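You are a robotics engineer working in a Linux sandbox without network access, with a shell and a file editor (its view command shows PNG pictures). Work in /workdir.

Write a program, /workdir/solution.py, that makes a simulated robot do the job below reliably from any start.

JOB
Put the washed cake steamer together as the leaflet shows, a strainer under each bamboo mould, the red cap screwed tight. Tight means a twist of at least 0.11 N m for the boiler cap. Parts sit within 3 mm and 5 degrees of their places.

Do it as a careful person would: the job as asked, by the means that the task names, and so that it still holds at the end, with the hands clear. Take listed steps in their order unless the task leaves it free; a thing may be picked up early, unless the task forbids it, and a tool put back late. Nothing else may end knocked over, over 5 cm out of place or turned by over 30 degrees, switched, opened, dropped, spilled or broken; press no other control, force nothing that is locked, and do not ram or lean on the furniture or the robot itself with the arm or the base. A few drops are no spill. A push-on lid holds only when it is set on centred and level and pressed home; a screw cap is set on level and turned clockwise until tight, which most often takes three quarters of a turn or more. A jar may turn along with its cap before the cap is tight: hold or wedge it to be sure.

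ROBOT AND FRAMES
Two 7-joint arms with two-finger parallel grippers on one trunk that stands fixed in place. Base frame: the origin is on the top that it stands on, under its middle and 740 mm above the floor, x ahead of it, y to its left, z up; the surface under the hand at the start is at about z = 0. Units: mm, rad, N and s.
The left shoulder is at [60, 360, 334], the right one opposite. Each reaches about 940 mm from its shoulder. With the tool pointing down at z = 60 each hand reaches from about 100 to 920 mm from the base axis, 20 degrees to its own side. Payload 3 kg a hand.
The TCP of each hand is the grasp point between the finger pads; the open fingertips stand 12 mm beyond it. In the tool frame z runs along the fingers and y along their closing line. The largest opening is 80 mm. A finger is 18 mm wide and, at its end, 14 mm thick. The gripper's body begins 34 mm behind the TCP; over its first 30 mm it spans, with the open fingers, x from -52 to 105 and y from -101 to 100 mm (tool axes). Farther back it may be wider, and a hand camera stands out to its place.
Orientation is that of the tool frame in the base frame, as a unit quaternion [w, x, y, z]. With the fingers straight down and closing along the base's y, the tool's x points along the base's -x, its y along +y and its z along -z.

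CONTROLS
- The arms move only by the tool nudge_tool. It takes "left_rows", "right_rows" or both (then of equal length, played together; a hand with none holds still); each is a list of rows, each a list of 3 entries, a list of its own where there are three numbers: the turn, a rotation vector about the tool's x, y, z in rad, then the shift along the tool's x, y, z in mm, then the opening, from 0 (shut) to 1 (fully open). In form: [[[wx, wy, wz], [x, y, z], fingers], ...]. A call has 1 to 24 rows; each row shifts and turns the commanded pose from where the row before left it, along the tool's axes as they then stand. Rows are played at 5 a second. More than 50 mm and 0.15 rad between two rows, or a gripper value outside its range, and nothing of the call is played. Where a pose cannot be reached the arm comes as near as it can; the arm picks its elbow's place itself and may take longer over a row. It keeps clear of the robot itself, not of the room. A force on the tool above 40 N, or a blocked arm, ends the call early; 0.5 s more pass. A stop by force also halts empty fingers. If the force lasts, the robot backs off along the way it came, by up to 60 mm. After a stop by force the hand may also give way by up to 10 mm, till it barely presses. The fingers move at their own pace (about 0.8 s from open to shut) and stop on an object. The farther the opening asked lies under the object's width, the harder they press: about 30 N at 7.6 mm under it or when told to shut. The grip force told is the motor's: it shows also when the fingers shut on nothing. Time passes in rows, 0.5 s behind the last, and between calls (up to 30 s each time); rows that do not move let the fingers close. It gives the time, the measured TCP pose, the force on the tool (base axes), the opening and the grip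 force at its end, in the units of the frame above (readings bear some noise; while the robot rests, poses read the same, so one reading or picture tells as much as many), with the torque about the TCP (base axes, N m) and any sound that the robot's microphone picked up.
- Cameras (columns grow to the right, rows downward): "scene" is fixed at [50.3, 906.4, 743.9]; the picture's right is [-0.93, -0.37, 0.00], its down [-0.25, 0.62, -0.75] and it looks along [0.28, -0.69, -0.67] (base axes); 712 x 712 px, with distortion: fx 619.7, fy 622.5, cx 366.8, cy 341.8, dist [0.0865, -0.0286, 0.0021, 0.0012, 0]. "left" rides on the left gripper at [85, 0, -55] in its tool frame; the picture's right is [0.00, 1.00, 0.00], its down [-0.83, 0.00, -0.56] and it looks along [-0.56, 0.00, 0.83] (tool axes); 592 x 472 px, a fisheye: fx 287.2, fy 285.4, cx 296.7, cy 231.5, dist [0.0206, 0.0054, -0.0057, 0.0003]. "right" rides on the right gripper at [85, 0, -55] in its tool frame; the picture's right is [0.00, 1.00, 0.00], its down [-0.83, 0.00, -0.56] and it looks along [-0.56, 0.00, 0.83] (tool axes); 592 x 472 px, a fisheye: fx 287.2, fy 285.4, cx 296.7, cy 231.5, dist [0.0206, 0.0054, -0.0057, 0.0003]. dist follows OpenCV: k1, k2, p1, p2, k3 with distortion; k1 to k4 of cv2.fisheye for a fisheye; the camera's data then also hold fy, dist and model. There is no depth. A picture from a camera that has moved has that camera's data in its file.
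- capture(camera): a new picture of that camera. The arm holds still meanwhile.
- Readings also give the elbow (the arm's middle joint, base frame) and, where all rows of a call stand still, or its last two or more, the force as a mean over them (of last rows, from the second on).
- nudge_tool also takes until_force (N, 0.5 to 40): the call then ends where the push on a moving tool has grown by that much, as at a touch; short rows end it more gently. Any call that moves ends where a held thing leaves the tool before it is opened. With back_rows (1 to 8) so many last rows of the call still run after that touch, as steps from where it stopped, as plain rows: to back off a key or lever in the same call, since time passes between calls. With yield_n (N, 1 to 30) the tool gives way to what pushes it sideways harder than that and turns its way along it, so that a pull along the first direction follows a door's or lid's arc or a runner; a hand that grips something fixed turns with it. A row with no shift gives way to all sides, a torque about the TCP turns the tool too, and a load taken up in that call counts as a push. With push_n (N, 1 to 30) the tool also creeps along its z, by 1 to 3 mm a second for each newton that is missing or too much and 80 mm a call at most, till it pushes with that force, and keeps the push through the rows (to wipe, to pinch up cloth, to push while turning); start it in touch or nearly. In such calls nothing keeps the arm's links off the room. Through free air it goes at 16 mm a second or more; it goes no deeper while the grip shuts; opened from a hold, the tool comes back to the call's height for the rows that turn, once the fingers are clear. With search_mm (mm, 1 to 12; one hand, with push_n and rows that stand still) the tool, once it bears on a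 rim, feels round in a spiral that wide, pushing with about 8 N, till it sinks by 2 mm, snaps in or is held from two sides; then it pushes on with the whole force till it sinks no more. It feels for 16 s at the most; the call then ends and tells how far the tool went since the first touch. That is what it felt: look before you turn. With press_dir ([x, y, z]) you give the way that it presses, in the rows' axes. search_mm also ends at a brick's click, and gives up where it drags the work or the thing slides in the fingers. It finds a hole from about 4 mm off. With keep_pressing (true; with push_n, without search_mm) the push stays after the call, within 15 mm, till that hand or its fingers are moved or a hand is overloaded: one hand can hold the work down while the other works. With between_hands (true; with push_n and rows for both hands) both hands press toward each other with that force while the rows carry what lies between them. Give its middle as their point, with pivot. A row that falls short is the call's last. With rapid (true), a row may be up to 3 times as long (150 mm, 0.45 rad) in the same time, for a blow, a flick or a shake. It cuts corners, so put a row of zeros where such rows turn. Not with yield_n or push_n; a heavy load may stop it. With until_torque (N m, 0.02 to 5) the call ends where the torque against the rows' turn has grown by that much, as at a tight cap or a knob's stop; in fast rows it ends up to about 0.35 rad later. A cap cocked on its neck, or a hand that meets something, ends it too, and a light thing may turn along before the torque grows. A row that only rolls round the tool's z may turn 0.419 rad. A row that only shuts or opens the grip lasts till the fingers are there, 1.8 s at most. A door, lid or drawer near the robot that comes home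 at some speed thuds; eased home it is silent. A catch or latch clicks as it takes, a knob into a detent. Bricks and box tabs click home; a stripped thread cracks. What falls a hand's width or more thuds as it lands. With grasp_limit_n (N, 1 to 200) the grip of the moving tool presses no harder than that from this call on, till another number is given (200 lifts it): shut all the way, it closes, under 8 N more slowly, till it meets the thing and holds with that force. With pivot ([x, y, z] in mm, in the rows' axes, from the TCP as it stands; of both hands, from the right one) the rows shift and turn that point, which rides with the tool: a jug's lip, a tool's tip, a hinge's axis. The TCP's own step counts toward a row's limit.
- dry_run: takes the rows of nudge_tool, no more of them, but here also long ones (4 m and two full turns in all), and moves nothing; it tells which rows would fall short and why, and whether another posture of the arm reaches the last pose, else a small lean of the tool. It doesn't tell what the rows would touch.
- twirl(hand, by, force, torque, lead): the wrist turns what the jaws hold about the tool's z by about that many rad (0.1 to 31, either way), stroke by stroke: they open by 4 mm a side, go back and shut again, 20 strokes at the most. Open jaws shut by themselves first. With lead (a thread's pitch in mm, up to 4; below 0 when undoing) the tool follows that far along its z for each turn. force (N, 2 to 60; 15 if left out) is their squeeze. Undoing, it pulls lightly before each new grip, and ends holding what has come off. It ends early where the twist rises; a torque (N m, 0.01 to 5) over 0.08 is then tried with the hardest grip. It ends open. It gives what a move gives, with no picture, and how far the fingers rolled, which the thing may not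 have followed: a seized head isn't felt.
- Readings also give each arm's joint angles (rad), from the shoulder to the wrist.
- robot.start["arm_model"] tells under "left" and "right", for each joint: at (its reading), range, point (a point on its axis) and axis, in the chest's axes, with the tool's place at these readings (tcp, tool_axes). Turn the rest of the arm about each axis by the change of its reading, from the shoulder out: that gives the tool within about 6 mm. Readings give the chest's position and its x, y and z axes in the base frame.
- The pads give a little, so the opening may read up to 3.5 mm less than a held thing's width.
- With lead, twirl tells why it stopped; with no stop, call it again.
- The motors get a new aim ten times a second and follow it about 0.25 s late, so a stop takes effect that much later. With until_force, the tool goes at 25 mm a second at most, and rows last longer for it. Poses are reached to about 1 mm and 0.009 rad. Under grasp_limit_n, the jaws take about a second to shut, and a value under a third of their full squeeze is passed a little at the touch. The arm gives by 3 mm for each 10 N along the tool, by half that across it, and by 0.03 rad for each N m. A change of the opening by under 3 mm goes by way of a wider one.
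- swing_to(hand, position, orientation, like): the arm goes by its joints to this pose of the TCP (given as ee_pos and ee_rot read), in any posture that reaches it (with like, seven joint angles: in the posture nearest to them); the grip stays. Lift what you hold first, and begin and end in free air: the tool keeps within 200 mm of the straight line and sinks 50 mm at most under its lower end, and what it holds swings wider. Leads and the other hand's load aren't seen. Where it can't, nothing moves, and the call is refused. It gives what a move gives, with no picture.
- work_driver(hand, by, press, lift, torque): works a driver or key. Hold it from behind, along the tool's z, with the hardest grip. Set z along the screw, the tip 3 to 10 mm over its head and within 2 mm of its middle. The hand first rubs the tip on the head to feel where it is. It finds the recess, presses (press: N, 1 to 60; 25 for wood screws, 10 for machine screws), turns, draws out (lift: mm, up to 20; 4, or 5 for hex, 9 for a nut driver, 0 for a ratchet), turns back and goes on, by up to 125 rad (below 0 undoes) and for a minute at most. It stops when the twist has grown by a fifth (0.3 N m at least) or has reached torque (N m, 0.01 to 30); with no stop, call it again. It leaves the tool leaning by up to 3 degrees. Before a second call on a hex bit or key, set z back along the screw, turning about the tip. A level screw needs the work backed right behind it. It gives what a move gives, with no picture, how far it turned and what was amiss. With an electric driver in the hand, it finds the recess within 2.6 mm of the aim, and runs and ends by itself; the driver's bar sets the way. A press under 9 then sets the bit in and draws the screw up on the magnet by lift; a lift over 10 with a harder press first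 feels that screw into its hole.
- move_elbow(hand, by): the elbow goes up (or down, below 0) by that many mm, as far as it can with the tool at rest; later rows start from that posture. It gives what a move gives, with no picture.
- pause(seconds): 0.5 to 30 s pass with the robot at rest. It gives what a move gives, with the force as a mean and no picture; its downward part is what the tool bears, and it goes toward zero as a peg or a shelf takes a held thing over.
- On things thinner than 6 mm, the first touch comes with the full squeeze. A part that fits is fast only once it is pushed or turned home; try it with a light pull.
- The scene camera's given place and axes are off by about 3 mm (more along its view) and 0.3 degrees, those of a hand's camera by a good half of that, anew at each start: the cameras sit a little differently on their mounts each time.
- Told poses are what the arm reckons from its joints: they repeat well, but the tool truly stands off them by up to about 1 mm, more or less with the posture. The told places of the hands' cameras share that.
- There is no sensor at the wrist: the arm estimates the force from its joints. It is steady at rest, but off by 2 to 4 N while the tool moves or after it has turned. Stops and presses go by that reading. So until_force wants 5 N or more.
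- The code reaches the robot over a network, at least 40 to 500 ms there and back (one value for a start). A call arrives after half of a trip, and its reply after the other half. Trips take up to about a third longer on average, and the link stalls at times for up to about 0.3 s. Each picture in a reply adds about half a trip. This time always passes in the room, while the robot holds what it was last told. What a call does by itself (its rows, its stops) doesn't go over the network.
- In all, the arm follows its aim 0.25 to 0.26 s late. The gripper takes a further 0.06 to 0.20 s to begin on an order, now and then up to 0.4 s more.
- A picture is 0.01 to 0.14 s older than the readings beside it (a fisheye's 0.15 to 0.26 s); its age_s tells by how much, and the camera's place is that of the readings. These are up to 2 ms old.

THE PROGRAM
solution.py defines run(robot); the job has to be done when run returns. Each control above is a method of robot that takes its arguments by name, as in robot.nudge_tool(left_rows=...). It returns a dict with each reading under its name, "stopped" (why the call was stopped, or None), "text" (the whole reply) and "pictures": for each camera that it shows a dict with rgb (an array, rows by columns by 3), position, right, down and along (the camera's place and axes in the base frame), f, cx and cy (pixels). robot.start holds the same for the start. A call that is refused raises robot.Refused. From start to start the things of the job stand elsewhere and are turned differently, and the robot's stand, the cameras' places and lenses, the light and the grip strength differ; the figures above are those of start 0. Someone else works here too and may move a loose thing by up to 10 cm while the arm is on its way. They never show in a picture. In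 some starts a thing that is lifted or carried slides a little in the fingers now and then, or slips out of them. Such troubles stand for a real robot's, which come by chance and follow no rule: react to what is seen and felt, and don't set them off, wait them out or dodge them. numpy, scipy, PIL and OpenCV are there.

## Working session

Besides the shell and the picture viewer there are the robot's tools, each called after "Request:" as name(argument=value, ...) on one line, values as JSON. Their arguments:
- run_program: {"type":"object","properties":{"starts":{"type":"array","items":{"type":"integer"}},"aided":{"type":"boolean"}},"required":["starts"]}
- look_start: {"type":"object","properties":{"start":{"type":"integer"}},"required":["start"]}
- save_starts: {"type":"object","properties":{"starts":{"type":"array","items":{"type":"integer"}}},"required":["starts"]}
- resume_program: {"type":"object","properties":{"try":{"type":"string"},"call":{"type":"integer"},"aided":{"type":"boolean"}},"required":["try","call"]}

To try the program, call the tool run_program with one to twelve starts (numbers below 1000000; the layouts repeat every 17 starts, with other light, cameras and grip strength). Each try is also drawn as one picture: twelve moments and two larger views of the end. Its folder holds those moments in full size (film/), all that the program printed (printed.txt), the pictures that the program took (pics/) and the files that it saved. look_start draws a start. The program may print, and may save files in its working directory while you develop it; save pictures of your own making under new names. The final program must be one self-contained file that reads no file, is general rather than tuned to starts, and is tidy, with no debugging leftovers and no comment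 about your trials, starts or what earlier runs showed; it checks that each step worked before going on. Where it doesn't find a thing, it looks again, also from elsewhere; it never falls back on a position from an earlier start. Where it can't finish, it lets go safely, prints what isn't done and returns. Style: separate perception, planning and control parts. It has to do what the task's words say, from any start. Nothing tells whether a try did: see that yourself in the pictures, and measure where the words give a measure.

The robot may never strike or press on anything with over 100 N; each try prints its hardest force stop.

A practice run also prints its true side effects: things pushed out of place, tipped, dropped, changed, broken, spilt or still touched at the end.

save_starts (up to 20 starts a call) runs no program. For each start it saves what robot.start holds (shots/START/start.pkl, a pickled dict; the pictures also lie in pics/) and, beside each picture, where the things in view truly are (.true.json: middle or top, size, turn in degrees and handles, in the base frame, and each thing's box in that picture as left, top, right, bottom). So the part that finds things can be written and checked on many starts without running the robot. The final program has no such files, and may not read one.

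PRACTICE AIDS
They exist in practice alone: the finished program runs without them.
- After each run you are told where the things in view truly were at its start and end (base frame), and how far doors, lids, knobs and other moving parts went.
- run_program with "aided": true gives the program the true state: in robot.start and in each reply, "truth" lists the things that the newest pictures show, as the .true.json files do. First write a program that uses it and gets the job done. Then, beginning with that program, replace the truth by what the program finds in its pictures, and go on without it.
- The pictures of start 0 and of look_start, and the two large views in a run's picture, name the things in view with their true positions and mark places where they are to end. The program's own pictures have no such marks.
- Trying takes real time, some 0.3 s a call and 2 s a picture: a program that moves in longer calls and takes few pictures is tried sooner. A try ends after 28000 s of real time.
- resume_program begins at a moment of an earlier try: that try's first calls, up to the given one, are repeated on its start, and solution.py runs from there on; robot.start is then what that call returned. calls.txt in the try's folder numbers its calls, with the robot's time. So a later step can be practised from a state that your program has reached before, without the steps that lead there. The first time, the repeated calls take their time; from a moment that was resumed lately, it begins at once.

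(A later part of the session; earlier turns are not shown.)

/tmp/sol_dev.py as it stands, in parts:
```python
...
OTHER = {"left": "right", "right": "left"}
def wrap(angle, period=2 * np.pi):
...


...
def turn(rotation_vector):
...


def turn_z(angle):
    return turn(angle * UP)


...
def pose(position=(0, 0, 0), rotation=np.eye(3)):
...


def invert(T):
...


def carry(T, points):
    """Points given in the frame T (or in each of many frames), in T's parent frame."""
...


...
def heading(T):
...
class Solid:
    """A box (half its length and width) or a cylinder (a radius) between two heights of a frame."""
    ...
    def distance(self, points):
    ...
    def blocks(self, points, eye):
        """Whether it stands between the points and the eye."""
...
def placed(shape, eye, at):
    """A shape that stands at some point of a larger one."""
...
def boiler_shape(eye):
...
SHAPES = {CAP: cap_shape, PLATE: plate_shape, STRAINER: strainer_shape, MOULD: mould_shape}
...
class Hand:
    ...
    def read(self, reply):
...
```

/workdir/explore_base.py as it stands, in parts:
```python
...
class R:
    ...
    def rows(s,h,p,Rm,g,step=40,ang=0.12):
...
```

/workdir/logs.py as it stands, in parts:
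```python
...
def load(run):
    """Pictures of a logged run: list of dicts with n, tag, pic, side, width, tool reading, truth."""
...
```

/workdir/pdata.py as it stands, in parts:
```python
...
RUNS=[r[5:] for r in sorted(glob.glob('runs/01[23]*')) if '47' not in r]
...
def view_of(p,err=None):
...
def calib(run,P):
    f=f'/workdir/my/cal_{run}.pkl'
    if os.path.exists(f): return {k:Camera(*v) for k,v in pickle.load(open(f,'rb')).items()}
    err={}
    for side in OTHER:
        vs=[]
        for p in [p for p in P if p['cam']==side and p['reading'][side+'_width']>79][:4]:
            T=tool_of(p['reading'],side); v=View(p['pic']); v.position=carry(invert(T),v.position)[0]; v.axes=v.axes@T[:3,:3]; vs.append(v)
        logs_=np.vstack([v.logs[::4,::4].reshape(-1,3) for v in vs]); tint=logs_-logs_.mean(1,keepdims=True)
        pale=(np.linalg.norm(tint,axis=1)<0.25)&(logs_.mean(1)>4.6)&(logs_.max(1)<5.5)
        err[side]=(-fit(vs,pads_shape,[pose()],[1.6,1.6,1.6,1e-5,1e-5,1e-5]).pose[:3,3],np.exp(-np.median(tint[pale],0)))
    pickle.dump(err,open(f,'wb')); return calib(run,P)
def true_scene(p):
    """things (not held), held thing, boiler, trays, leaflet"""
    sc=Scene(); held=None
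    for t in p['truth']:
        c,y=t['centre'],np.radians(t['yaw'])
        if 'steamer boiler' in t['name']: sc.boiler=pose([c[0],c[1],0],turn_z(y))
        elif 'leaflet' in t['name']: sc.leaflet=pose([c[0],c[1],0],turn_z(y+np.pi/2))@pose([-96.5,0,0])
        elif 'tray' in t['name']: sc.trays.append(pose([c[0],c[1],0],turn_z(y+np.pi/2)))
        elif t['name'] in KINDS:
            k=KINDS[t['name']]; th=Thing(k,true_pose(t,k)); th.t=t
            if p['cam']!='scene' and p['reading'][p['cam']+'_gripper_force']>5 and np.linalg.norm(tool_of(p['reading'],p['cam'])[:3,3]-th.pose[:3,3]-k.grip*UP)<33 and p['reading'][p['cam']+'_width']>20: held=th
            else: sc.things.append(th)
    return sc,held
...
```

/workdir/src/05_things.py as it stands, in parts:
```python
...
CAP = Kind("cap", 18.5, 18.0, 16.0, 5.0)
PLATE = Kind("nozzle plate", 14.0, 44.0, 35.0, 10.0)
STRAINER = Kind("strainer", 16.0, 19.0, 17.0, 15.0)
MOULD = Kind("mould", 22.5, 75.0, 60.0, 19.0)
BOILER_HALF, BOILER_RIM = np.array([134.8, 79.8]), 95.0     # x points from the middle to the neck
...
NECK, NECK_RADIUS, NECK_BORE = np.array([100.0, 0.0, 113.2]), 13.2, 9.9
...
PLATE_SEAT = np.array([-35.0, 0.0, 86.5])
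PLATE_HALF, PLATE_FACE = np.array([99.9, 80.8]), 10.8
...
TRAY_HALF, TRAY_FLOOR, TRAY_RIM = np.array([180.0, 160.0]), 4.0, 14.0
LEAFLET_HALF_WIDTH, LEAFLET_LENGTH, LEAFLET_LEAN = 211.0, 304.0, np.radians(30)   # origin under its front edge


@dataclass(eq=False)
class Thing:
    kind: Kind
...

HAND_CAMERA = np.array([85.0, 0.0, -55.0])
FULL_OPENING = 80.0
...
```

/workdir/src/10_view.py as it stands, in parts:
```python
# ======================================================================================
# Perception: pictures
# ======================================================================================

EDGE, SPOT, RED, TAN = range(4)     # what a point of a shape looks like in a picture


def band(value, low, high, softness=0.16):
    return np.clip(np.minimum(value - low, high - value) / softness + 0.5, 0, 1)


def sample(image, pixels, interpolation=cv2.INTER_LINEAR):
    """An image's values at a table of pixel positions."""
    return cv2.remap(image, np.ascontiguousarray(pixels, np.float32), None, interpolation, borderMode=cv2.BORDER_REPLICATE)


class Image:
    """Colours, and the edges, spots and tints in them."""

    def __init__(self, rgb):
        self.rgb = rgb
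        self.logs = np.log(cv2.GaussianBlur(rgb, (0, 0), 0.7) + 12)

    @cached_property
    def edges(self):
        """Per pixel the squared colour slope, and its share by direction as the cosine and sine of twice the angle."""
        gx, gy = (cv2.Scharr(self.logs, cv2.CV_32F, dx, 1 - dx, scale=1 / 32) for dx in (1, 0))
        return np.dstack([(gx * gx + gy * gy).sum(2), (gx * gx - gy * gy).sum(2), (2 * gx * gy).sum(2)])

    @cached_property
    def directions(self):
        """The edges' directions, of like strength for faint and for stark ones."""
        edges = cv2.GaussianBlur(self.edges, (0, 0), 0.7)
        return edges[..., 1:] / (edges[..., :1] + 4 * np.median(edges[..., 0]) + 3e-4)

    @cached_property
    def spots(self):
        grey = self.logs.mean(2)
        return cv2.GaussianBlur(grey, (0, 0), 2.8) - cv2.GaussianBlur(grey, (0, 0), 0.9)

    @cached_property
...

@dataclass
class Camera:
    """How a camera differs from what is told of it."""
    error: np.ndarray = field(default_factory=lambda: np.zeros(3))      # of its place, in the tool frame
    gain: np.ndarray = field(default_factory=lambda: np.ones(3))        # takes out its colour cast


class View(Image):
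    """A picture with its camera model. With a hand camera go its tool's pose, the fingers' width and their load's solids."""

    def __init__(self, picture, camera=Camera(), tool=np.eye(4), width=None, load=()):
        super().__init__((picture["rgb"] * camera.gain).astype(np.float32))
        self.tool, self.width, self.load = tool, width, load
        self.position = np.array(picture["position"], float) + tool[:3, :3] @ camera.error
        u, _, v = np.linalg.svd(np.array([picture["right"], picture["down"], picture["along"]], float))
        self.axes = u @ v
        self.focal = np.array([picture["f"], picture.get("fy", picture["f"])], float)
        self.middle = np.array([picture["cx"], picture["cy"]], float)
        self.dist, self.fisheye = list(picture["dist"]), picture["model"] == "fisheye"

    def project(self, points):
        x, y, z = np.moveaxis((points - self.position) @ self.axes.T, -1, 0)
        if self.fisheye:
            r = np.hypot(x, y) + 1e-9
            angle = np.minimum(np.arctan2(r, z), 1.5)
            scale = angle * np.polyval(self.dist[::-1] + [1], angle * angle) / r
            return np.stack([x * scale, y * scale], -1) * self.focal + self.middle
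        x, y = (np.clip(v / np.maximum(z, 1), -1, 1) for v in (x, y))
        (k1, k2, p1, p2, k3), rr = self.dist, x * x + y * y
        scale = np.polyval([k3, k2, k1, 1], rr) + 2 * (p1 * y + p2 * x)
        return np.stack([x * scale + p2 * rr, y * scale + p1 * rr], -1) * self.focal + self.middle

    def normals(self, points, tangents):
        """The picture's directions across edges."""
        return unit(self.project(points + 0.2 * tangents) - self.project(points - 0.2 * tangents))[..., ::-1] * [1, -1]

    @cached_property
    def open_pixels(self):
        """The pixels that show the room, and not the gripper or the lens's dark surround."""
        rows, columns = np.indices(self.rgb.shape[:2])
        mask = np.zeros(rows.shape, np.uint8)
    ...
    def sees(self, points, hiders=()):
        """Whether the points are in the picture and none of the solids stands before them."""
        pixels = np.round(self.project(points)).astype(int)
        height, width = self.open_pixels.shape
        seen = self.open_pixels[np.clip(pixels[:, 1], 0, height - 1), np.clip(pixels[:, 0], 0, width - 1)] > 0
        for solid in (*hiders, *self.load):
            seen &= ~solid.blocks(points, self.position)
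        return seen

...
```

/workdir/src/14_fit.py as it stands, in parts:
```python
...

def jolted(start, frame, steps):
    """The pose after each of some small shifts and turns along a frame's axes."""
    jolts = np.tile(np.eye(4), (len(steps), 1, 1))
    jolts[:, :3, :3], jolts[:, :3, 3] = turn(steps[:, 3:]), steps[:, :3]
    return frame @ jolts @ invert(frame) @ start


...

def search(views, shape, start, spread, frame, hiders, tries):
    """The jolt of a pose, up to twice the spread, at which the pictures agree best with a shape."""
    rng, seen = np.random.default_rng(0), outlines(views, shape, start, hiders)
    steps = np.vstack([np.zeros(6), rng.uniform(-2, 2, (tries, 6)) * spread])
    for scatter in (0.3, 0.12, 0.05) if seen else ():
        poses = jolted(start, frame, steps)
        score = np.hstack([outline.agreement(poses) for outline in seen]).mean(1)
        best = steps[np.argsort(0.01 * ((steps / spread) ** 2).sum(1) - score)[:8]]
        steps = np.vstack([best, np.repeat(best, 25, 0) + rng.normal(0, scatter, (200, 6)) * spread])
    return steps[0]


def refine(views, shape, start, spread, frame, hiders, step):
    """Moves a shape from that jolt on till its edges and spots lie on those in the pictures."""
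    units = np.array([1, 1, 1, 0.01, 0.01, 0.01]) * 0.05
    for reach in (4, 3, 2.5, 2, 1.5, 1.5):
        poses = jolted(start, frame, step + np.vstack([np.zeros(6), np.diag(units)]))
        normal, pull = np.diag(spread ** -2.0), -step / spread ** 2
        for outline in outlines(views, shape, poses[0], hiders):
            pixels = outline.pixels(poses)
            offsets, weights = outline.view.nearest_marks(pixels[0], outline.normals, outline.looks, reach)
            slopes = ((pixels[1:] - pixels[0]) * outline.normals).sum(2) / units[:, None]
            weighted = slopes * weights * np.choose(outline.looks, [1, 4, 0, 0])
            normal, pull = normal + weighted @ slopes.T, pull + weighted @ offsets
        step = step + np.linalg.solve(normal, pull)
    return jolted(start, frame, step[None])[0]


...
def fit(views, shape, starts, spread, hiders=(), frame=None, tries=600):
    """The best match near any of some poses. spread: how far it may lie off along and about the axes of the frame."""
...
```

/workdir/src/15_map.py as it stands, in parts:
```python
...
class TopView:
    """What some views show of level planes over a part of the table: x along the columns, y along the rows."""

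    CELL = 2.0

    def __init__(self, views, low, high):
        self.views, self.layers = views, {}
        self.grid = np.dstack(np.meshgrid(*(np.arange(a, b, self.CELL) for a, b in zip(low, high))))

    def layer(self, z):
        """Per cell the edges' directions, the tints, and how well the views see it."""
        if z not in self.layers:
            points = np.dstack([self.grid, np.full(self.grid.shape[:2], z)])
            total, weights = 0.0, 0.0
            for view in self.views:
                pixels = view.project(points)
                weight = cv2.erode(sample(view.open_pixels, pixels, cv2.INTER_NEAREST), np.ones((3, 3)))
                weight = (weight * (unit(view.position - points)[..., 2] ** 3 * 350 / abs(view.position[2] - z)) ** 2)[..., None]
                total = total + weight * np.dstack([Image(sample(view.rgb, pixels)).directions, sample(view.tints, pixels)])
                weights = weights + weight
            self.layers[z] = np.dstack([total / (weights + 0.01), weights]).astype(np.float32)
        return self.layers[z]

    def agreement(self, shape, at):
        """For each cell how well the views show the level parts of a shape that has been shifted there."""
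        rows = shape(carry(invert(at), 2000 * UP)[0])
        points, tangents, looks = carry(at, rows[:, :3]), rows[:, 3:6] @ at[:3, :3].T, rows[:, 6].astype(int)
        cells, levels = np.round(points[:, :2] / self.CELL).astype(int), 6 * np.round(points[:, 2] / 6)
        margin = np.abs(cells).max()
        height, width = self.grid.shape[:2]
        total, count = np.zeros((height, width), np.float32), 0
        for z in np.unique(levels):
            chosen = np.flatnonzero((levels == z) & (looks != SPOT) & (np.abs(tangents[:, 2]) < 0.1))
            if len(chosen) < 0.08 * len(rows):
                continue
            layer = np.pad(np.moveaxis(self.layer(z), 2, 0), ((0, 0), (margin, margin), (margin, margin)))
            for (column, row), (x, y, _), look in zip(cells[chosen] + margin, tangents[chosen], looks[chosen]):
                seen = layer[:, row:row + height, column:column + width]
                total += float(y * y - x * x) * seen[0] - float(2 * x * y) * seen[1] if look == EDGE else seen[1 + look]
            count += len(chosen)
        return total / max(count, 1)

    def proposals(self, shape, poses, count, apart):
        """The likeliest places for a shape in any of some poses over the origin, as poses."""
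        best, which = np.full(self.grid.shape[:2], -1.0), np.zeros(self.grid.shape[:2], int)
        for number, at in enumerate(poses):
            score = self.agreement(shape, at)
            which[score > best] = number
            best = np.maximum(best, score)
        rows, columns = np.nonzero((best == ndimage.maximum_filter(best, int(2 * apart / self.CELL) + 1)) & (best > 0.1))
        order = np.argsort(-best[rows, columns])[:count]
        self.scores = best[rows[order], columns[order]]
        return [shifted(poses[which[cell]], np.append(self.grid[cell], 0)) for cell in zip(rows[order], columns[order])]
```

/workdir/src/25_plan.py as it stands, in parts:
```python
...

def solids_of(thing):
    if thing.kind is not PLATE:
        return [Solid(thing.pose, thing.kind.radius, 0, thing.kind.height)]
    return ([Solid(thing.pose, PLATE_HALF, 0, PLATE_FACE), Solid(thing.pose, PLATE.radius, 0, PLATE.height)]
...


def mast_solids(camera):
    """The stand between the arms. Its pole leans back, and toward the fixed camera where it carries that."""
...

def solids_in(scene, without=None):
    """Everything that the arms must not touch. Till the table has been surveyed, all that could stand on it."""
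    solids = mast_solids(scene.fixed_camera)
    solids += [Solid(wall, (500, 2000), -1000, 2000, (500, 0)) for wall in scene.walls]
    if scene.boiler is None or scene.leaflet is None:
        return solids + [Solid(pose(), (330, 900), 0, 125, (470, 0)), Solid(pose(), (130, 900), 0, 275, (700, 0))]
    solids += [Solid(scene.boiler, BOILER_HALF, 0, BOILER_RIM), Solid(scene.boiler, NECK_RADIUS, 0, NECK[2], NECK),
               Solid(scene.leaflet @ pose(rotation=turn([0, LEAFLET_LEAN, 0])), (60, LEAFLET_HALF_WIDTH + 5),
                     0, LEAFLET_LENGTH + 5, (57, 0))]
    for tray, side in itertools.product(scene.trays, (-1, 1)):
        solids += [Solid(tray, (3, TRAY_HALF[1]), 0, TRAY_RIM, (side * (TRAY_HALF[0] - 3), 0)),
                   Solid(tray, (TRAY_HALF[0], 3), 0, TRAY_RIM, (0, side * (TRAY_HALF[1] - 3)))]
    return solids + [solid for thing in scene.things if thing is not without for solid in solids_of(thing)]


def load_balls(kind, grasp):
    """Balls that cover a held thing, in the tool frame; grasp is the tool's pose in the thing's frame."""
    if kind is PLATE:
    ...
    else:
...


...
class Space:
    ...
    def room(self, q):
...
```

```bash
cd /workdir && export OMP_NUM_THREADS=1 OPENBLAS_NUM_THREADS=1 && python3 - <<'E'
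import re
s=open('src/15_map.py').read()
s=s.replace('''            self.layers[z] = np.dstack([total / (weights + 0.01), weights]).astype(np.float32)
''','''            layer = np.moveaxis(total / (weights + 0.01), 2, 0)
            self.layers[z] = np.pad(layer, ((0, 0), (self.MARGIN,) * 2, (self.MARGIN,) * 2)).astype(np.float32, order="C")
''').replace("    CELL = 2.0\n","    CELL, MARGIN = 2.0, 150\n").replace("        margin = np.abs(cells).max()\n","")
s=s.replace("            layer = np.pad(np.moveaxis(self.layer(z), 2, 0), ((0, 0), (margin, margin), (margin, margin)))\n","")
s=s.replace("cells[chosen] + margin","cells[chosen] + self.MARGIN").replace("seen = layer[:,","seen = self.layer(z)[:,")
s=s.replace("Per cell the edges' directions, the tints, and how well the views see it.","The edges' directions and the tints, from the views that see each cell best, with an empty margin.")
s=s.replace("        self.scores = best[rows[order], columns[order]]\n","")
open('src/15_map.py','w').write(s)

# solids move to the things' part
p=open('src/25_plan.py').read()
a=p.index('def solids_of('); b=p.index('def solids_in(')
moved=p[a:b]; p=p[:a]+p[b:]
a=p.index('def solids_in('); b=p.index('def load_balls(')
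p=p[:a]+'''def solids_in(scene, without=None):
    """Everything that the arms must not touch. Till the table has been surveyed, all that could stand on it."""
    solids = scene.fixtures()
    if scene.boiler is None or scene.leaflet is None:
        return solids + [Solid(pose(), (330, 900), 0, 125, (470, 0)), Solid(pose(), (130, 900), 0, 275, (700, 0))]
    for tray, side in itertools.product(scene.trays, (-1, 1)):
        solids += [Solid(tray, (3, TRAY_HALF[1]), 0, TRAY_RIM, (side * (TRAY_HALF[0] - 3), 0)),
                   Solid(tray, (TRAY_HALF[0], 3), 0, TRAY_RIM, (0, side * (TRAY_HALF[1] - 3)))]
    return solids + scene.boiler_solids() + scene.thing_solids(without)


'''+p[b:]
open('src/25_plan.py','w').write(p)
t=open('src/05_things.py').read()
a=t.index('@dataclass(eq=False)\nclass Thing'); b=t.index('HAND_CAMERA =')
t=t[:a]+'''COUNTS = {PLATE: 1, MOULD: 4, CAP: 1, STRAINER: 4}


@dataclass(eq=False)
class Thing:
    kind: Kind
    pose: np.ndarray
    fitted: bool = False

    @property
    def middle(self):
        return self.pose[:3, 3] + self.pose[:3, 2] * self.kind.height / 2


'''+moved+'''@dataclass
class Scene:
    """What is known of the room. Its things are those whose places are known."""
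    fixed_camera: np.ndarray
    shoulders: list
    boiler: np.ndarray = None
    leaflet: np.ndarray = None
    trays: list = field(default_factory=list)
    walls: list = field(default_factory=list)      # frames on the wall's foot, x into the wall
    things: list = field(default_factory=list)

    def loose(self, kind):
        return [thing for thing in self.things if thing.kind is kind and not thing.fitted]

    def missing(self, kind):
        return COUNTS[kind] - sum(thing.kind is kind for thing in self.things)

    def on_boiler(self, point):
        return self.boiler is not None and (np.abs(carry(invert(self.boiler), point)[0, :2]) < BOILER_HALF).all()

    def ground(self, point):
        """Height of the table, the tray or the boiler's top at a point."""
        if self.on_boiler(point):
            return PLATE_SEAT[2] + PLATE_FACE
        on_tray = any((np.abs(carry(invert(tray), point)[0, :2]) < TRAY_HALF).all() for tray in self.trays)
        return TRAY_FLOOR if on_tray else 0.0

    def move_boiler(self, to):
        for thing in self.things:
            if thing.fitted:
                thing.pose = to @ invert(self.boiler) @ thing.pose
        self.boiler = to

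    def fixtures(self):
        solids = mast_solids(self.fixed_camera) + [Solid(wall, (500, 2000), -1000, 2000, (500, 0)) for wall in self.walls]
        if self.leaflet is not None:
            sheet = self.leaflet @ pose(rotation=turn([0, LEAFLET_LEAN, 0]))
            solids.append(Solid(sheet, (60, LEAFLET_HALF_WIDTH + 4), 0, LEAFLET_LENGTH + 6, (57, 0)))
        return solids

    def boiler_solids(self):
        return [Solid(self.boiler, BOILER_HALF, 0, BOILER_RIM), Solid(self.boiler, NECK_RADIUS, 0, NECK[2], NECK)]

    def thing_solids(self, *without):
        return [solid for thing in self.things if thing not in without for solid in solids_of(thing)]


'''+t[b:]
t=t.replace("   # origin under its front edge\n\n\nCOUNTS","   # origin under its front edge\nCOUNTS")
open('src/05_things.py','w').write(t)

f=open('src/14_fit.py').read()
f=f.replace('''def jolted(''','''def spread(shift, rise=0.5, tilt=0.0, spin=0.0):
    """How far a pose may lie off along and about a frame's axes."""
    return np.maximum([*np.ones(2) * shift, rise, *np.ones(2) * tilt, spin], 1e-5)


def jolted(''')
f=f.replace("def search(views, shape, start, spread,","def search(views, shape, start, play,").replace("def refine(views, shape, start, spread,","def refine(views, shape, start, play,")
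a=f.index('def search('); head,rest=f[:a],f[a:]
rest=rest.replace('spread','play').replace("    play, matches = np.array(play, float), []\n","    matches = []\n").replace("play: how far it may lie off along and about the axes of the frame.","The play goes along the frame's axes, or else along the base's.")
open('src/14_fit.py','w').write(head+rest)
v=open('src/10_view.py').read()
v=v.replace("            seen &= ~solid.blocks(points, self.position)\n","            if seen.any():\n                seen[seen] = ~solid.blocks(points[seen], self.position)\n")
open('src/10_view.py','w').write(v)
open('src/16_sight.py','w').write('''

# ======================================================================================
# Perception: keeping the scene up to date
# ======================================================================================

TABLE = np.array([(-90.0, -780.0), (640.0, 720.0)])     # the part of it that is searched


def spins(degrees, at=np.eye(4)):
    return [pose(rotation=turn_z(angle)) @ at for angle in np.radians(degrees)]


def nearest_views(views, point, count=3):
    return sorted((view for view in views if view.sees(point[None])[0]),
                  key=lambda view: np.linalg.norm(view.position - point))[:count]


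class Sight:
    def __init__(self, scene):
        self.scene = scene
        self.cameras = {side: Camera() for side in OTHER}

    def calibrate(self, side, shots):
        """Learns a hand camera's true place from its open fingers, and its cast from what is pale. shots: pictures, tool poses."""
        views = [View(picture) for picture, _ in shots]
        for view, (_, tool) in zip(views, shots):
            view.position, view.axes = carry(invert(tool), view.position)[0], view.axes @ tool[:3, :3]
        pads = fit(views, pads_shape, [pose()], spread(1.6, 1.6))
        logs = np.vstack([view.logs[::4, ::4].reshape(-1, 3) for view in views])
        casts = logs - logs.mean(1, keepdims=True)
        pale = (np.linalg.norm(casts, axis=1) < 0.25) & (logs.mean(1) > 4.6) & (logs.max(1) < 5.5)
        self.cameras[side] = Camera(-pads.pose[:3, 3] * (pads.edges > 0.5), np.exp(-np.median(casts[pale], 0)))

    def hiders(self, *without):
        """The solids that may stand before a thing."""
        scene = self.scene
        feet = [Solid(pose(shoulder * [1, 1, 0]), 68, 0, shoulder[2]) for shoulder in scene.shoulders]
        boiler = [] if scene.boiler is None else [Solid(scene.boiler, BOILER_HALF - 3, 0, BOILER_RIM - 3)]
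        return feet + boiler + scene.fixtures() + scene.thing_solids(*without)

    def find_boiler(self, views, top):
        starts = top.proposals(boiler_shape, spins(range(0, 360, 4)), 3, 10)
        return fit(views, lambda eye: np.vstack([boiler_shape(eye), placed(neck_shape, eye, NECK * [1, 1, 0])]), starts, spread(2, 0.5, 0, 0.02))

    def find_leaflet(self, views, top):
        starts = top.proposals(leaflet_shape, spins(range(-21, 22, 3)), 8, 30)
        return fit(views, leaflet_shape, starts, spread((4, 50), 0.5, 0, 0.02), self.hiders(), tries=3000)

    def find_trays(self, views, top):
        starts = top.proposals(tray_shape, spins(range(-90, 90, 3)), 3, 100)
        return [fit(views, tray_shape, [start], spread(2, 0.5, 0, 0.02), self.hiders()) for start in starts]

    def find_walls(self, top):
        """The walls to the right and ahead begin where the level of the table turns green."""
''')
s=open('pdata.py').read()
s=s.replace("sc=Scene(); held=None","sc=Scene(np.array([0,0,1000.]),[np.array([60,360,334.]),np.array([60,-360,334.])]); held=None").replace("[1.6,1.6,1.6,1e-5,1e-5,1e-5]","spread(1.6,1.6)")
open('pdata.py','w').write(s)
E
cat > m24.py <<'E'
from pdata import *
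for r in RUNS[int(sys.argv[1])::2]:
    st,P=logs.load(r); err=calib(r,P)
    Q=[p for p in P if 'survey' in p['tag'] or (p['n']==0 and p['cam']!='scene')]
    V=[view_of(p,err) for p in Q]; t0=time.time()
    top=TopView(V,*TABLE); T={}
    for p in Q+P[:1]:
        sc,_=true_scene(p)
        for n,L in [('boiler',[sc.boiler]),('leaflet',[sc.leaflet]),('tray',sc.trays)]+[(k.name,[t.pose for t in sc.things if t.kind is k]) for k in SHAPES]:
            for at in L:
                if at is not None and not any(np.abs(at-u).max()<3 for u in T.setdefault(n,[])): T[n].append(at)
    sc=Scene(np.array(st['pictures']['scene']['position']),sc.shoulders); si=Sight(sc)
    def show(n,m):
        u=min(T[n],key=lambda u:np.linalg.norm((u-m.pose)[:2,3])); d=(m.pose-u)[:3,3]
        return ('[%.2f %.2f v%.1f'%(m.edges,m.colours,m.in_view))+(' %s %.1f]'%(d.round(1),np.degrees(wrap(heading(m.pose)-heading(u),np.pi/3))) if np.linalg.norm(d)<12 else ' X%s]'%m.pose[:2,3].round())
    print(r)
    m=si.find_boiler(V,top); sc.boiler=m.pose; print('   boiler',show('boiler',m))
    m=si.find_leaflet(V+[view_of(P[0])],top); sc.leaflet=m.pose; print('   leaflet',show('leaflet',m))
    ms=si.find_trays(V,top); sc.trays=[m.pose for m in ms[:2]]; print('   trays',*[show('tray',m) for m in ms],'%.0fs'%(time.time()-t0))
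    for kind in COUNTS:
        out=[]
        for start in top.proposals(SHAPES[kind],spins(range(0,180,4) if kind is PLATE else [0],pose([0,0,2])),2 if kind is PLATE else 25 if kind is STRAINER else 7,15):
            start[2,3]=sc.ground(start[:3,3]); mid=Thing(kind,start).middle
            if start[2,3]>50 or min(s.distance(mid[None])[0] for s in si.hiders())<10: continue
            m=fit(nearest_views(V,mid,2),SHAPES[kind],[start],spread(2,0.7,0.01,0.3 if kind is STRAINER else 0.02),si.hiders(),tries=1500)
            out.append(show(kind.name,m))
            if 'X' not in out[-1]: sc.things.append(Thing(kind,m.pose))
        print('  ',kind.name,*out[:8],'%.0fs'%(time.time()-t0))
E
python3 m24.py 0 > /tmp/o1 2>&1 & python3 m24.py 1 > /tmp/o2 2>&1; wait; cat /tmp/o1 /tmp/o2 | sed 's/  */ /g'
```

```text
012_start22
 boiler [0.81 0.89 v1.0 [-0.8 0.7 -1.5] 0.4]
 leaflet [0.81 0.00 v0.8 [-0.8 0.2 1.1] -0.1]
 trays [0.88 0.00 v0.9 [-1.1 0.8 -0.4] 0.6] [0.80 0.00 v0.9 [ 0.3 -1.4 -1.6] 0.4] [0.50 0.00 v0.6 X[402. 15.]] 17s
 nozzle plate [0.72 0.91 v0.8 [-1.9 1.4 0.8] 0.7] [0.21 0.39 v0.9 X[408. 469.]] 29s
 mould [0.88 0.85 v1.0 [ 0.2 0.2 -0.3] 23.0] [0.81 0.82 v1.0 [ 0. -0.3 -0.1] 16.0] [0.85 0.66 v1.0 [-0.3 -0.1 -0.1] -25.0] [0.85 0.64 v1.0 [ 0. -0. -0.4] -25.0] [0.23 0.03 v1.0 X[ 316. -315.]] [0.20 0.15 v0.8 X[438. -8.]] 31s
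 cap [0.83 0.87 v1.0 [-0. 0.7 -0. ] -8.0] [0.70 0.00 v1.0 X[186. 466.]] [0.69 0.00 v1.0 X[200. 371.]] [0.68 0.00 v1.0 X[212. 261.]] 31s
 strainer [0.86 -0.56 v1.0 [-1.7 0. 0.5] -7.0] [0.86 -0.43 v1.0 [-0.8 0.5 0.5] 2.4] [0.84 -0.28 v1.0 [-0.6 0.4 0.4] -0.2] [0.68 0.08 v1.0 [-0.8 0.5 -1. ] 29.5] [0.31 -0.28 v1.0 X[ 275. -545.]] [0.14 0.06 v1.0 X[ 543. -504.]] [0.17 -0.16 v1.0 X[498. 217.]] 32s
012_start33
 boiler [0.79 0.85 v1.0 [-1.2 0.3 -1.5] 0.6]
 leaflet [0.83 0.00 v0.9 [-0.1 -0.7 0.8] 0.5]
 trays [0.83 0.00 v0.9 [-0.3 1.2 -0.9] -0.1] [0.78 0.00 v0.9 [-0.3 -0.7 -1.8] 0.1] [0.50 0.00 v0.7 X[ 415. -204.]] 19s
 nozzle plate [0.70 0.96 v1.0 [-1. 0.9 0.5] 0.1] [0.23 0.49 v1.0 X[335. 147.]] 30s
 mould [0.80 0.74 v1.0 [-0. -0.2 -0.2] 15.0] [0.81 0.80 v1.0 [-0.5 -1.4 -0.9] -4.0] [0.83 0.87 v1.0 [-1.1 -1.3 -0.3] -26.0] [0.75 0.70 v1.0 [ 0.1 -0.2 -0.4] 13.0] [0.10 0.00 v1.0 X[ 170. -500.]] [0.18 0.20 v1.0 X[ 438. -497.]] [0.16 0.00 v0.9 X[ 206. -598.]] 32s
 cap [0.85 0.94 v1.0 [-0.5 -1.6 -1.1] 29.0] [0.72 0.00 v1.0 X[385. 285.]] 32s
 strainer [0.84 -0.41 v1.0 [-0.3 1.7 0.3] 0.8] [0.59 -0.02 v1.0 [ 0.4 1. -0.2] -16.2] [0.67 -0.14 v1.0 [-0.4 0.4 -0.6] 0.9] [0.60 0.15 v1.0 [-0.7 0.9 -1. ] -27.1] [0.19 -0.17 v1.0 X[ 436. -709.]] [0.27 -0.09 v1.0 X[ 172. -620.]] [0.09 0.17 v1.0 X[487. 625.]] [0.15 -0.13 v1.0 X[447. 412.]] 34s
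013_start35
 boiler [0.78 0.83 v1.0 [-0.9 0.3 -0.8] -0.4]
 leaflet [0.52 0.00 v0.3 X[536. 437.]]
 trays [0.83 0.00 v0.9 [ 0.2 -0. -0. ] -0.2] [0.77 0.00 v0.9 [-1.3 -1.1 -1.4] 0.1] [0.45 0.00 v0.7 X[417. 26.]] 17s
 nozzle plate [0.68 0.86 v1.0 [-0.6 -0.5 0.9] -0.8] [0.25 0.42 v0.9 X[485. 390.]] 28s
 mould [0.84 0.66 v1.0 [-1.7 -0.1 0.2] 26.0] [0.82 0.96 v1.0 [-1.1 -0.4 0.4] 7.0] [0.84 0.67 v1.0 [-0.1 0.8 0.4] -1.0] [0.72 0.93 v1.0 [-1. -0.9 -0. ] -1.0] [0.21 0.22 v1.0 X[457. 48.]] [0.16 0.00 v1.0 X[225. 421.]] [0.13 0.01 v0.9 X[453. -50.]] 30s
 cap [0.68 0.80 v1.0 [-1.5 0. -0.2] -1.0] [0.68 0.00 v1.0 X[204. 408.]] [0.53 0.00 v1.0 X[167. 128.]] [0.49 0.00 v1.0 X[486. 139.]] 31s
 strainer [0.86 -0.41 v1.0 [-1. 1.3 -0. ] -1.1] [0.71 -0.08 v1.0 [-1.1 1. 0.8] 0.1] [0.62 0.13 v1.0 [-1.1 1.6 0.1] -28.2] [0.59 -0.06 v1.0 [0.2 0.3 0.5] -4.1] [0.46 -0.24 v1.0 X[427. 169.]] [0.23 0.28 v1.0 X[607. -38.]] [0.40 0.58 v0.3 X[425. 130.]] [0.17 0.06 v1.0 X[506. 481.]] 33s
013_start37
 boiler [0.81 0.84 v1.0 [-0.9 0. -0.9] 0.4]
 leaflet [0.81 0.00 v0.9 [-1. 0.5 0.1] -0.1]
 trays [0.86 0.00 v0.9 [-1.3 0.2 -0.6] 0.1] [0.80 0.00 v0.9 [-0.4 -1.6 -1.2] 0.2] [0.57 0.00 v0.7 X[398. 38.]] 17s
 nozzle plate [0.79 0.98 v1.0 [-0.8 0.5 0.2] 0.4] [0.26 0.49 v0.9 X[232. 406.]] 27s
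 mould [0.83 0.92 v1.0 [-0.6 -0.6 -0.4] 9.0] [0.85 0.48 v1.0 [-1.1 0.6 -0.2] -14.0] [0.74 0.94 v1.0 [-1.3 -0.5 -0.1] 20.0] [0.83 0.18 v1.0 [-1. 0.1 0.2] -18.0] [0.14 0.03 v1.0 X[ 395. -405.]] 29s
 cap [0.78 0.92 v1.0 [-1.9 -0.9 0.1] -24.0] [0.67 0.00 v1.0 X[267. 282.]] [0.67 0.00 v1.0 X[448. 226.]] 29s
 strainer [0.89 -0.34 v1.0 [-1.3 -0.4 0. ] 4.9] [0.86 -0.28 v1.0 [-0.3 -0.3 0.1] -1.1] [0.77 -0.19 v1.0 [-0.6 -0.1 0.4] -28.9] [0.60 0.11 v1.0 [-1. 1.6 -0.6] 23.4] [0.33 -0.33 v1.0 X[ 272. -546.]] 30s
013_start41
 boiler [0.83 0.87 v1.0 [-1.1 -0.4 -0.8] 0.2]
 leaflet [0.78 0.00 v0.9 [-0.8 -1.2 0.4] 0.4]
 trays [0.85 0.00 v0.9 [ 0.4 -0.2 -1. ] -0.1] [0.82 0.00 v0.9 [-0.8 -1.9 -1.2] 0.4] [0.60 0.00 v0.8 X[ 398. -193.]] 21s
 nozzle plate [0.73 0.95 v0.9 [ 0.2 -0.1 -0. ] -0.1] [0.22 0.49 v0.9 X[336. 145.]] 35s
 mould [0.84 0.62 v1.0 [-1.6 -0.4 -0. ] 22.0] [0.87 0.56 v1.0 [-0.3 0.5 0.1] -24.0] [0.79 0.83 v1.0 [-1.5 -1. 0.1] -22.0] [0.71 0.65 v1.0 [-0.9 0.4 -0.2] 7.0] [0.12 0.00 v0.7 X[427. 349.]] [0.23 0.08 v1.0 X[ 174. -189.]] [0.19 0.24 v1.0 X[ 420. -447.]] 36s
 cap [0.88 0.95 v1.0 [-0.1 -0. -0.9] 14.0] [0.74 0.00 v1.0 X[298. 138.]] [0.70 0.00 v1.0 X[215. 47.]] [0.58 0.00 v1.0 X[ 506. -106.]] [0.55 0.00 v1.0 X[115. 145.]] 37s
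 strainer [0.87 -0.33 v1.0 [ 0.5 0. -0.1] -5.0] [0.83 -0.34 v1.0 [ 0.1 -0.2 -0.2] 1.3] [0.74 0.08 v1.0 [ 0.6 -0.3 0.4] 0.3] [0.71 -0.19 v1.0 [0.6 0. 0. ] 1.1] [-0.13 -0.03 v0.6 X[ 451. -675.]] [0.31 -0.44 v1.0 X[ 223. -707.]] [0.27 -0.23 v1.0 X[ 192. -666.]] [0.05 0.19 v1.0 X[487. 628.]] 38s
013_start44
 boiler [0.82 0.90 v1.0 [-0.9 -1. -1.1] -0.1]
 leaflet [0.79 0.00 v0.9 [-1.1 -1.8 0. ] 0.2]
 trays [0.87 0.00 v0.9 [-1.9 -0.9 -0.6] -0.3] [0.82 0.00 v0.9 [-1. -1.9 -0.6] -0.3] [0.57 0.00 v0.9 X[394. 47.]] 17s
 nozzle plate [0.72 0.96 v1.0 [-3.4 -0.1 -3.1] 0.1] [0.29 0.43 v1.0 X[300. 308.]] 28s
 mould [0.87 0.78 v1.0 [-0.9 -1.7 0.6] 29.0] [0.80 0.89 v1.0 [ 0.3 -0.8 0.4] 25.0] [0.84 0.84 v1.0 [-0.2 -0.8 0.7] -11.0] [0.83 0.59 v1.0 [-0.1 -2. -0.1] 12.0] [0.20 0.02 v1.0 X[ 259. -385.]] [0.27 0.16 v0.9 X[343. 254.]] [0.10 0.00 v1.0 X[286. 476.]] 29s
 cap [0.85 0.90 v1.0 [-0.7 -0.4 0.6] 9.0] [0.57 0.00 v1.0 X[268. 479.]] [0.64 0.00 v1.0 X[237. 260.]] [0.65 0.00 v1.0 X[127. 179.]] [0.54 0.00 v1.0 X[410. 426.]] 30s
 strainer [0.77 -0.51 v1.0 [-3.6 -1. 0.6] 25.9] [0.70 -0.28 v1.0 [-4. -0.9 0.2] -0.8] [0.75 -0.11 v1.0 [-4.4 -2.1 0.1] 0.5] [0.57 -0.25 v1.0 [-1.8 -1.2 -0. ] -11.0] [0.33 -0.33 v1.0 X[ 273. -548.]] [0.15 -0.01 v0.9 X[ 483. -458.]] 31s
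013_start46
 boiler [0.79 0.87 v1.0 [-0.2 -0. -0.4] -0.0]
 leaflet [0.74 0.00 v0.9 [0.3 0.2 0.1] -0.3]
 trays [0.83 0.00 v0.9 [-0.3 -1.1 0.3] -0.1] [0.78 0.00 v0.9 [-1.3 -0. -0.5] -0.0] [0.44 0.00 v0.7 X[ 393. -194.]] 18s
 nozzle plate [0.74 0.96 v1.0 [-0.2 -0.5 0.4] -0.5] [0.24 0.49 v0.9 X[297. 208.]] 29s
 mould [0.82 0.71 v1.0 [-1. -0.2 -0.7] -28.0] [0.80 0.81 v1.0 [-0.2 -0.3 -0. ] -14.0] [0.85 0.59 v1.0 [-0.3 0.1 -0.2] -3.0] [0.73 0.73 v1.0 [0.2 0.9 0.2] -1.0] [0.16 0.01 v1.0 X[ 213. -466.]] [0.28 0.14 v1.0 X[ 386. -545.]] [0.39 0.06 v1.0 X[ 326. -424.]] 31s
 cap [0.85 0.87 v1.0 [-0.2 0.1 -0.4] 13.0] [0.63 0.00 v1.0 X[424. 64.]] [0.57 0.00 v1.0 X[ 124. -102.]] 32s
 strainer [0.82 -0.16 v1.0 [ 0.1 0. -0.3] 0.1] [0.71 -0.30 v1.0 [-0.6 -0.3 -0.2] 19.0] [0.68 -0.18 v1.0 [-0.3 0.4 0.3] 0.0] [0.60 -0.10 v1.0 [-0.8 -0.8 0.3] 25.8] [0.48 0.38 v0.9 X[ 401. -549.]] [0.14 -0.05 v1.0 X[ 181. -633.]] [0.20 -0.17 v1.0 X[507. 279.]] [0.22 0.02 v1.0 X[ 492. -637.]] 33s
012_start26
 boiler [0.81 0.91 v1.0 [-1. -0.1 -0.5] 0.0]
 leaflet [0.81 0.00 v0.9 [-1.3 -0.2 0.5] -0.4]
 trays [0.86 0.00 v0.9 [-1.2 0.5 -0.7] 0.0] [0.75 0.00 v0.9 [-0.8 -1.6 -0.8] 0.2] [0.44 0.00 v0.8 X[398. -98.]] 18s
 nozzle plate [0.77 0.97 v1.0 [-1.3 -0.3 0.2] 0.0] [0.22 0.49 v0.9 X[335. 245.]] 30s
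 mould [0.80 0.60 v1.0 [-1.4 -0.2 -0.2] -9.0] [0.77 0.65 v1.0 [-1. -0.9 0.4] -27.0] [0.73 0.81 v1.0 [-1.4 -0.8 0.1] -27.0] [0.74 0.61 v1.0 [-0.5 -0.8 0.2] 9.0] [0.15 0.22 v1.0 X[ 441. -450.]] [0.42 0.04 v0.9 X[360. 237.]] 32s
 cap [0.84 0.94 v1.0 [-1.1 -0.5 0.3] -30.0] [0.62 0.00 v1.0 X[237. 111.]] 32s
 strainer [0.83 -0.30 v1.0 [-1.2 -0.6 0. ] 0.8] [0.61 0.06 v1.0 [-1.4 -0.5 -0.1] 0.5] [0.71 -0.21 v1.0 [-1.9 -0.7 0.6] 0.0] [0.59 0.20 v1.0 [-0.9 -0.1 -0.3] 22.0] [0.24 -0.02 v1.0 X[399. 492.]] [0.14 0.39 v1.0 X[486. 626.]] [0.20 -0.08 v1.0 X[ 178. -545.]] 33s
013_start34
 boiler [0.83 0.89 v1.0 [-0.5 -0.6 -1.6] 0.3]
 leaflet [0.79 0.00 v0.9 [-0.4 -2. 0. ] 0.4]
 trays [0.84 0.00 v0.9 [-0.4 -0.7 -1. ] -0.1] [0.75 0.00 v0.9 [ 1.3 -2.5 -0.9] -0.0] [0.66 0.00 v0.5 X[419. 25.]] 18s
 nozzle plate [0.72 0.89 v1.0 [-1. -0.6 -1.2] -0.5] [0.24 0.49 v0.9 X[302. 371.]] 29s
 mould [0.82 0.70 v1.0 [-1.5 -0.1 0.1] 17.0] [0.84 0.88 v1.0 [ 1. -1.4 0.5] -15.0] [0.80 0.84 v1.0 [-0.9 0.1 -0.7] 17.0] [0.77 0.92 v1.0 [ 0.6 -1.9 -0.4] 30.0] [0.08 0.00 v1.0 X[246. 567.]] [0.12 0.00 v1.0 X[209. -77.]] 30s
 cap [0.84 0.94 v1.0 [ 0. -0. -0.6] 12.0] [0.59 0.00 v1.0 X[193. 355.]] 30s
 strainer [0.84 -0.32 v1.0 [-1.5 -0.7 -0.4] 0.5] [0.70 0.10 v1.0 [-0.6 0.5 -0.5] 1.2] [0.63 -0.06 v1.0 [-0.5 -1.2 -0.2] 1.0] [0.74 0.01 v1.0 [-0.8 -0.6 0.6] -0.2] [0.34 0.12 v0.9 X[506. 480.]] [0.31 -0.20 v1.0 X[ 306. -435.]] 31s
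013_start36
 boiler [0.82 0.90 v1.0 [-0.6 -0.3 -0.8] -0.1]
 leaflet [0.80 0.00 v0.9 [-0.3 -1.2 0.8] 0.3]
 trays [0.85 0.00 v0.9 [-0.6 0.2 -0.9] -0.0] [0.80 0.00 v0.9 [-0.6 -1.5 -0.9] 0.4] [0.52 0.00 v0.6 X[418. -75.]] 18s
 nozzle plate [0.75 0.97 v1.0 [-0.7 -0.8 0.2] -0.4] [0.30 0.48 v0.9 X[292. 253.]] 30s
 mould [0.79 0.53 v1.0 [-1.6 -0.6 0.6] 14.0] [0.76 0.81 v1.0 [-0.6 -0.9 0.3] 26.0] [0.71 0.89 v1.0 [-1.2 -0.5 0.1] 18.0] [0.82 0.54 v1.0 [-1.2 0.1 0.1] 13.0] [0.10 0.12 v1.0 X[179. -86.]] 32s
 cap [0.87 0.93 v1.0 [-1.1 -0.6 -0.1] -5.0] [0.67 0.00 v1.0 X[228. 209.]] [0.44 0.00 v1.0 X[110. 232.]] 32s
 strainer [0.78 -0.23 v1.0 [-0.6 -0.7 0.2] 2.5] [0.69 0.08 v1.0 [-1.2 -0.6 0. ] 1.4] [0.64 0.04 v1.0 [-0.1 0. -0.3] 22.2] [0.57 0.22 v1.0 [-1.1 -0.6 -0.1] 1.2] [0.16 0.33 v1.0 X[487. 629.]] [0.22 -0.02 v1.0 X[400. 491.]] 33s
013_start40
 boiler [0.77 0.81 v1.0 [-0.1 -0.8 -0.1] 0.1]
 leaflet [0.55 0.00 v0.8 X[540. 281.]]
 trays [0.87 0.00 v0.9 [ 0.1 0.7 -1. ] -0.2] [0.83 0.00 v0.9 [-0.4 -1.4 -0.8] 0.0] [0.52 0.00 v0.5 X[422. 26.]] 18s
 nozzle plate [0.73 0.84 v0.8 [-0.9 -0.3 1.3] 0.2] [0.22 0.39 v0.9 X[335. 344.]] 28s
 mould [0.82 0.95 v1.0 [-0.9 -0.6 0.8] 28.0] [0.76 0.67 v1.0 [-1.1 -0.6 0.3] 16.0] [0.75 0.58 v1.0 [ 0.3 -1. 0.7] 15.0] [0.80 0.50 v1.0 [ 0.3 -1.7 -0.2] 22.0] [0.16 0.02 v1.0 X[ 223. -254.]] [0.20 0.00 v1.0 X[321. 536.]] 29s
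 cap [0.86 0.93 v1.0 [-1. -0.7 1.1] -8.0] [0.70 0.00 v1.0 X[282. 396.]] [0.65 0.00 v1.0 X[196. 375.]] 30s
 strainer [0.85 -0.43 v1.0 [-0.1 0.5 0.2] -11.1] [0.85 -0.44 v1.0 [-0.5 0.6 0.5] -1.6] [0.75 -0.15 v1.0 [ 0.1 0.2 -0.9] -29.3] [0.63 0.24 v1.0 [0.5 0.6 0.3] 29.9] [0.27 0.11 v1.0 X[617. -6.]] [0.28 -0.01 v1.0 X[619. 32.]] [0.22 0.10 v1.0 X[620. -60.]] [0.26 0.36 v1.0 X[581. -39.]] 31s
013_start42
 boiler [0.76 0.79 v1.0 [ 0.2 0.5 -0.1] 0.3]
 leaflet [0.72 0.00 v0.9 [0.6 0.6 1. ] 0.8]
 trays [0.85 0.00 v0.9 [-0.8 1.8 0.1] 0.2] [0.70 0.00 v0.9 [ 2. -1.1 -1. ] 0.5] [0.49 0.00 v0.7 X[403. 35.]] 21s
 nozzle plate [0.73 0.97 v0.8 [-0.4 1.7 0.8] 0.2] [0.21 0.42 v0.9 X[419. 462.]] 33s
 mould [0.78 0.61 v1.0 [ 0.8 -0.6 0.4] 28.0] [0.75 0.87 v1.0 [ 0.6 -0.5 0.2] 18.0] [0.69 0.85 v1.0 [0.6 0.6 0.6] -7.0] [0.64 0.85 v1.0 [ 1.3 -0.1 0.3] -8.0] [0.19 0.17 v1.0 X[ 447. -420.]] [0.08 0.13 v1.0 X[ 452. -440.]] 34s
 cap [0.86 0.89 v1.0 [1.3 0.3 0.3] -0.0] [0.63 0.00 v1.0 X[254. 336.]] [0.65 0.00 v1.0 X[306. 429.]] 35s
 strainer [0.86 -0.45 v1.0 [-0.6 0.8 0.2] -8.9] [0.78 -0.45 v1.0 [-1. 1.5 0.6] -11.4] [0.69 -0.14 v1.0 [ 0.4 -0.3 -0.1] -29.5] [0.61 -0.01 v1.0 [ 0.5 2.3 -0.2] 28.3] [0.15 0.15 v1.0 X[ 171. -426.]] [0.37 0.30 v0.9 X[ 487. -450.]] [0.21 0.14 v1.0 X[508. 483.]] 36s
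013_start45
 boiler [0.81 0.86 v1.0 [-1.3 -0.6 -0.9] 0.4]
 leaflet [0.78 0.00 v0.9 [-1.6 -0.7 0. ] -0.1]
 trays [0.86 0.00 v0.9 [-1. -0.8 -1. ] -0.0] [0.81 0.00 v0.9 [-1.1 -2.2 -0.6] -0.1] [0.60 0.00 v0.7 X[ 398. -199.]] 19s
 nozzle plate [0.76 0.93 v0.9 [-0.6 -1.9 -0.2] 0.0] [0.26 0.48 v0.9 X[409. 23.]] 30s
 mould [0.87 0.75 v1.0 [-0.8 -1.3 0.5] -25.0] [0.83 0.90 v1.0 [ 0.5 -1.8 0.7] -23.0] [0.76 0.86 v1.0 [ 0.1 -1.5 0.3] 20.0] [0.76 0.70 v1.0 [-0.2 -0.2 0.3] -7.0] [0.36 0.08 v1.0 X[ 353. -622.]] [0.18 0.00 v1.0 X[ 204. -626.]] 32s
 cap [0.83 0.81 v1.0 [-0.5 -2.1 0.2] -5.0] [0.66 0.00 v1.0 X[226. 186.]] [0.61 0.00 v1.0 X[343. 3.]] 32s
 strainer [0.83 -0.15 v1.0 [-1.2 -1.4 0.4] 0.2] [0.82 -0.39 v1.0 [-1.4 -1.5 0.1] 28.5] [0.73 0.03 v1.0 [-1.3 -0.1 -1.5] -0.3] [0.35 0.17 v0.9 X[ 230. -479.]] [0.58 0.15 v1.0 [-1.3 -0.8 -0.3] 29.7] [0.15 0.17 v1.0 X[ 490. -676.]] [0.09 0.24 v1.0 X[485. 628.]] [0.27 -0.32 v1.0 X[ 501. -409.]] 34s
013_start48
 boiler [0.83 0.92 v1.0 [-0.8 -1. -1.8] 0.4]
 leaflet [0.57 0.00 v0.8 X[549. 244.]]
 trays [0.82 0.00 v0.9 [ 0.4 -1.3 -1.2] -0.5] [0.66 0.00 v0.9 [-0.2 -6. -0.3] -1.3] [0.59 0.00 v0.6 X[418. 24.]] 17s
 nozzle plate [0.69 0.95 v0.9 [-0.2 -1.1 0.5] -0.6] [0.20 0.49 v0.9 X[333. 346.]] 27s
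 mould [0.79 0.91 v1.0 [-0.6 -1.9 0.3] -9.0] [0.75 0.74 v1.0 [-0.8 -2.5 0.4] -28.0] [0.77 0.62 v1.0 [-0.7 -2. 0.3] 16.0] [0.71 0.92 v1.0 [-1.1 -2.6 0.2] -29.0] [0.18 0.21 v1.0 X[ 473. -228.]] [0.20 0.00 v1.0 X[236. 398.]] [0.18 0.01 v1.0 X[ 408. -396.]] 29s
 cap [0.74 0.88 v1.0 [-1.1 -1.9 0.2] 6.0] [0.74 0.00 v1.0 X[212. 387.]] [0.69 0.00 v1.0 X[224. 444.]] [0.53 0.00 v1.0 X[195. 240.]] 30s
 strainer [0.85 -0.46 v1.0 [0.4 0.4 0.1] -7.5] [0.87 -0.42 v1.0 [-0.2 0.2 0.2] -2.4] [0.75 -0.29 v1.0 [-0.5 0.1 -0.1] 0.7] [0.62 -0.03 v1.0 [ 1.4 -0.7 0.1] -0.8] [0.21 -0.30 v1.0 X[ 274. -543.]] [0.36 0.29 v1.0 X[602. -47.]] [0.26 -0.14 v1.0 X[201. 209.]] [0.22 -0.28 v1.0 X[ 336. -472.]] 31s
```

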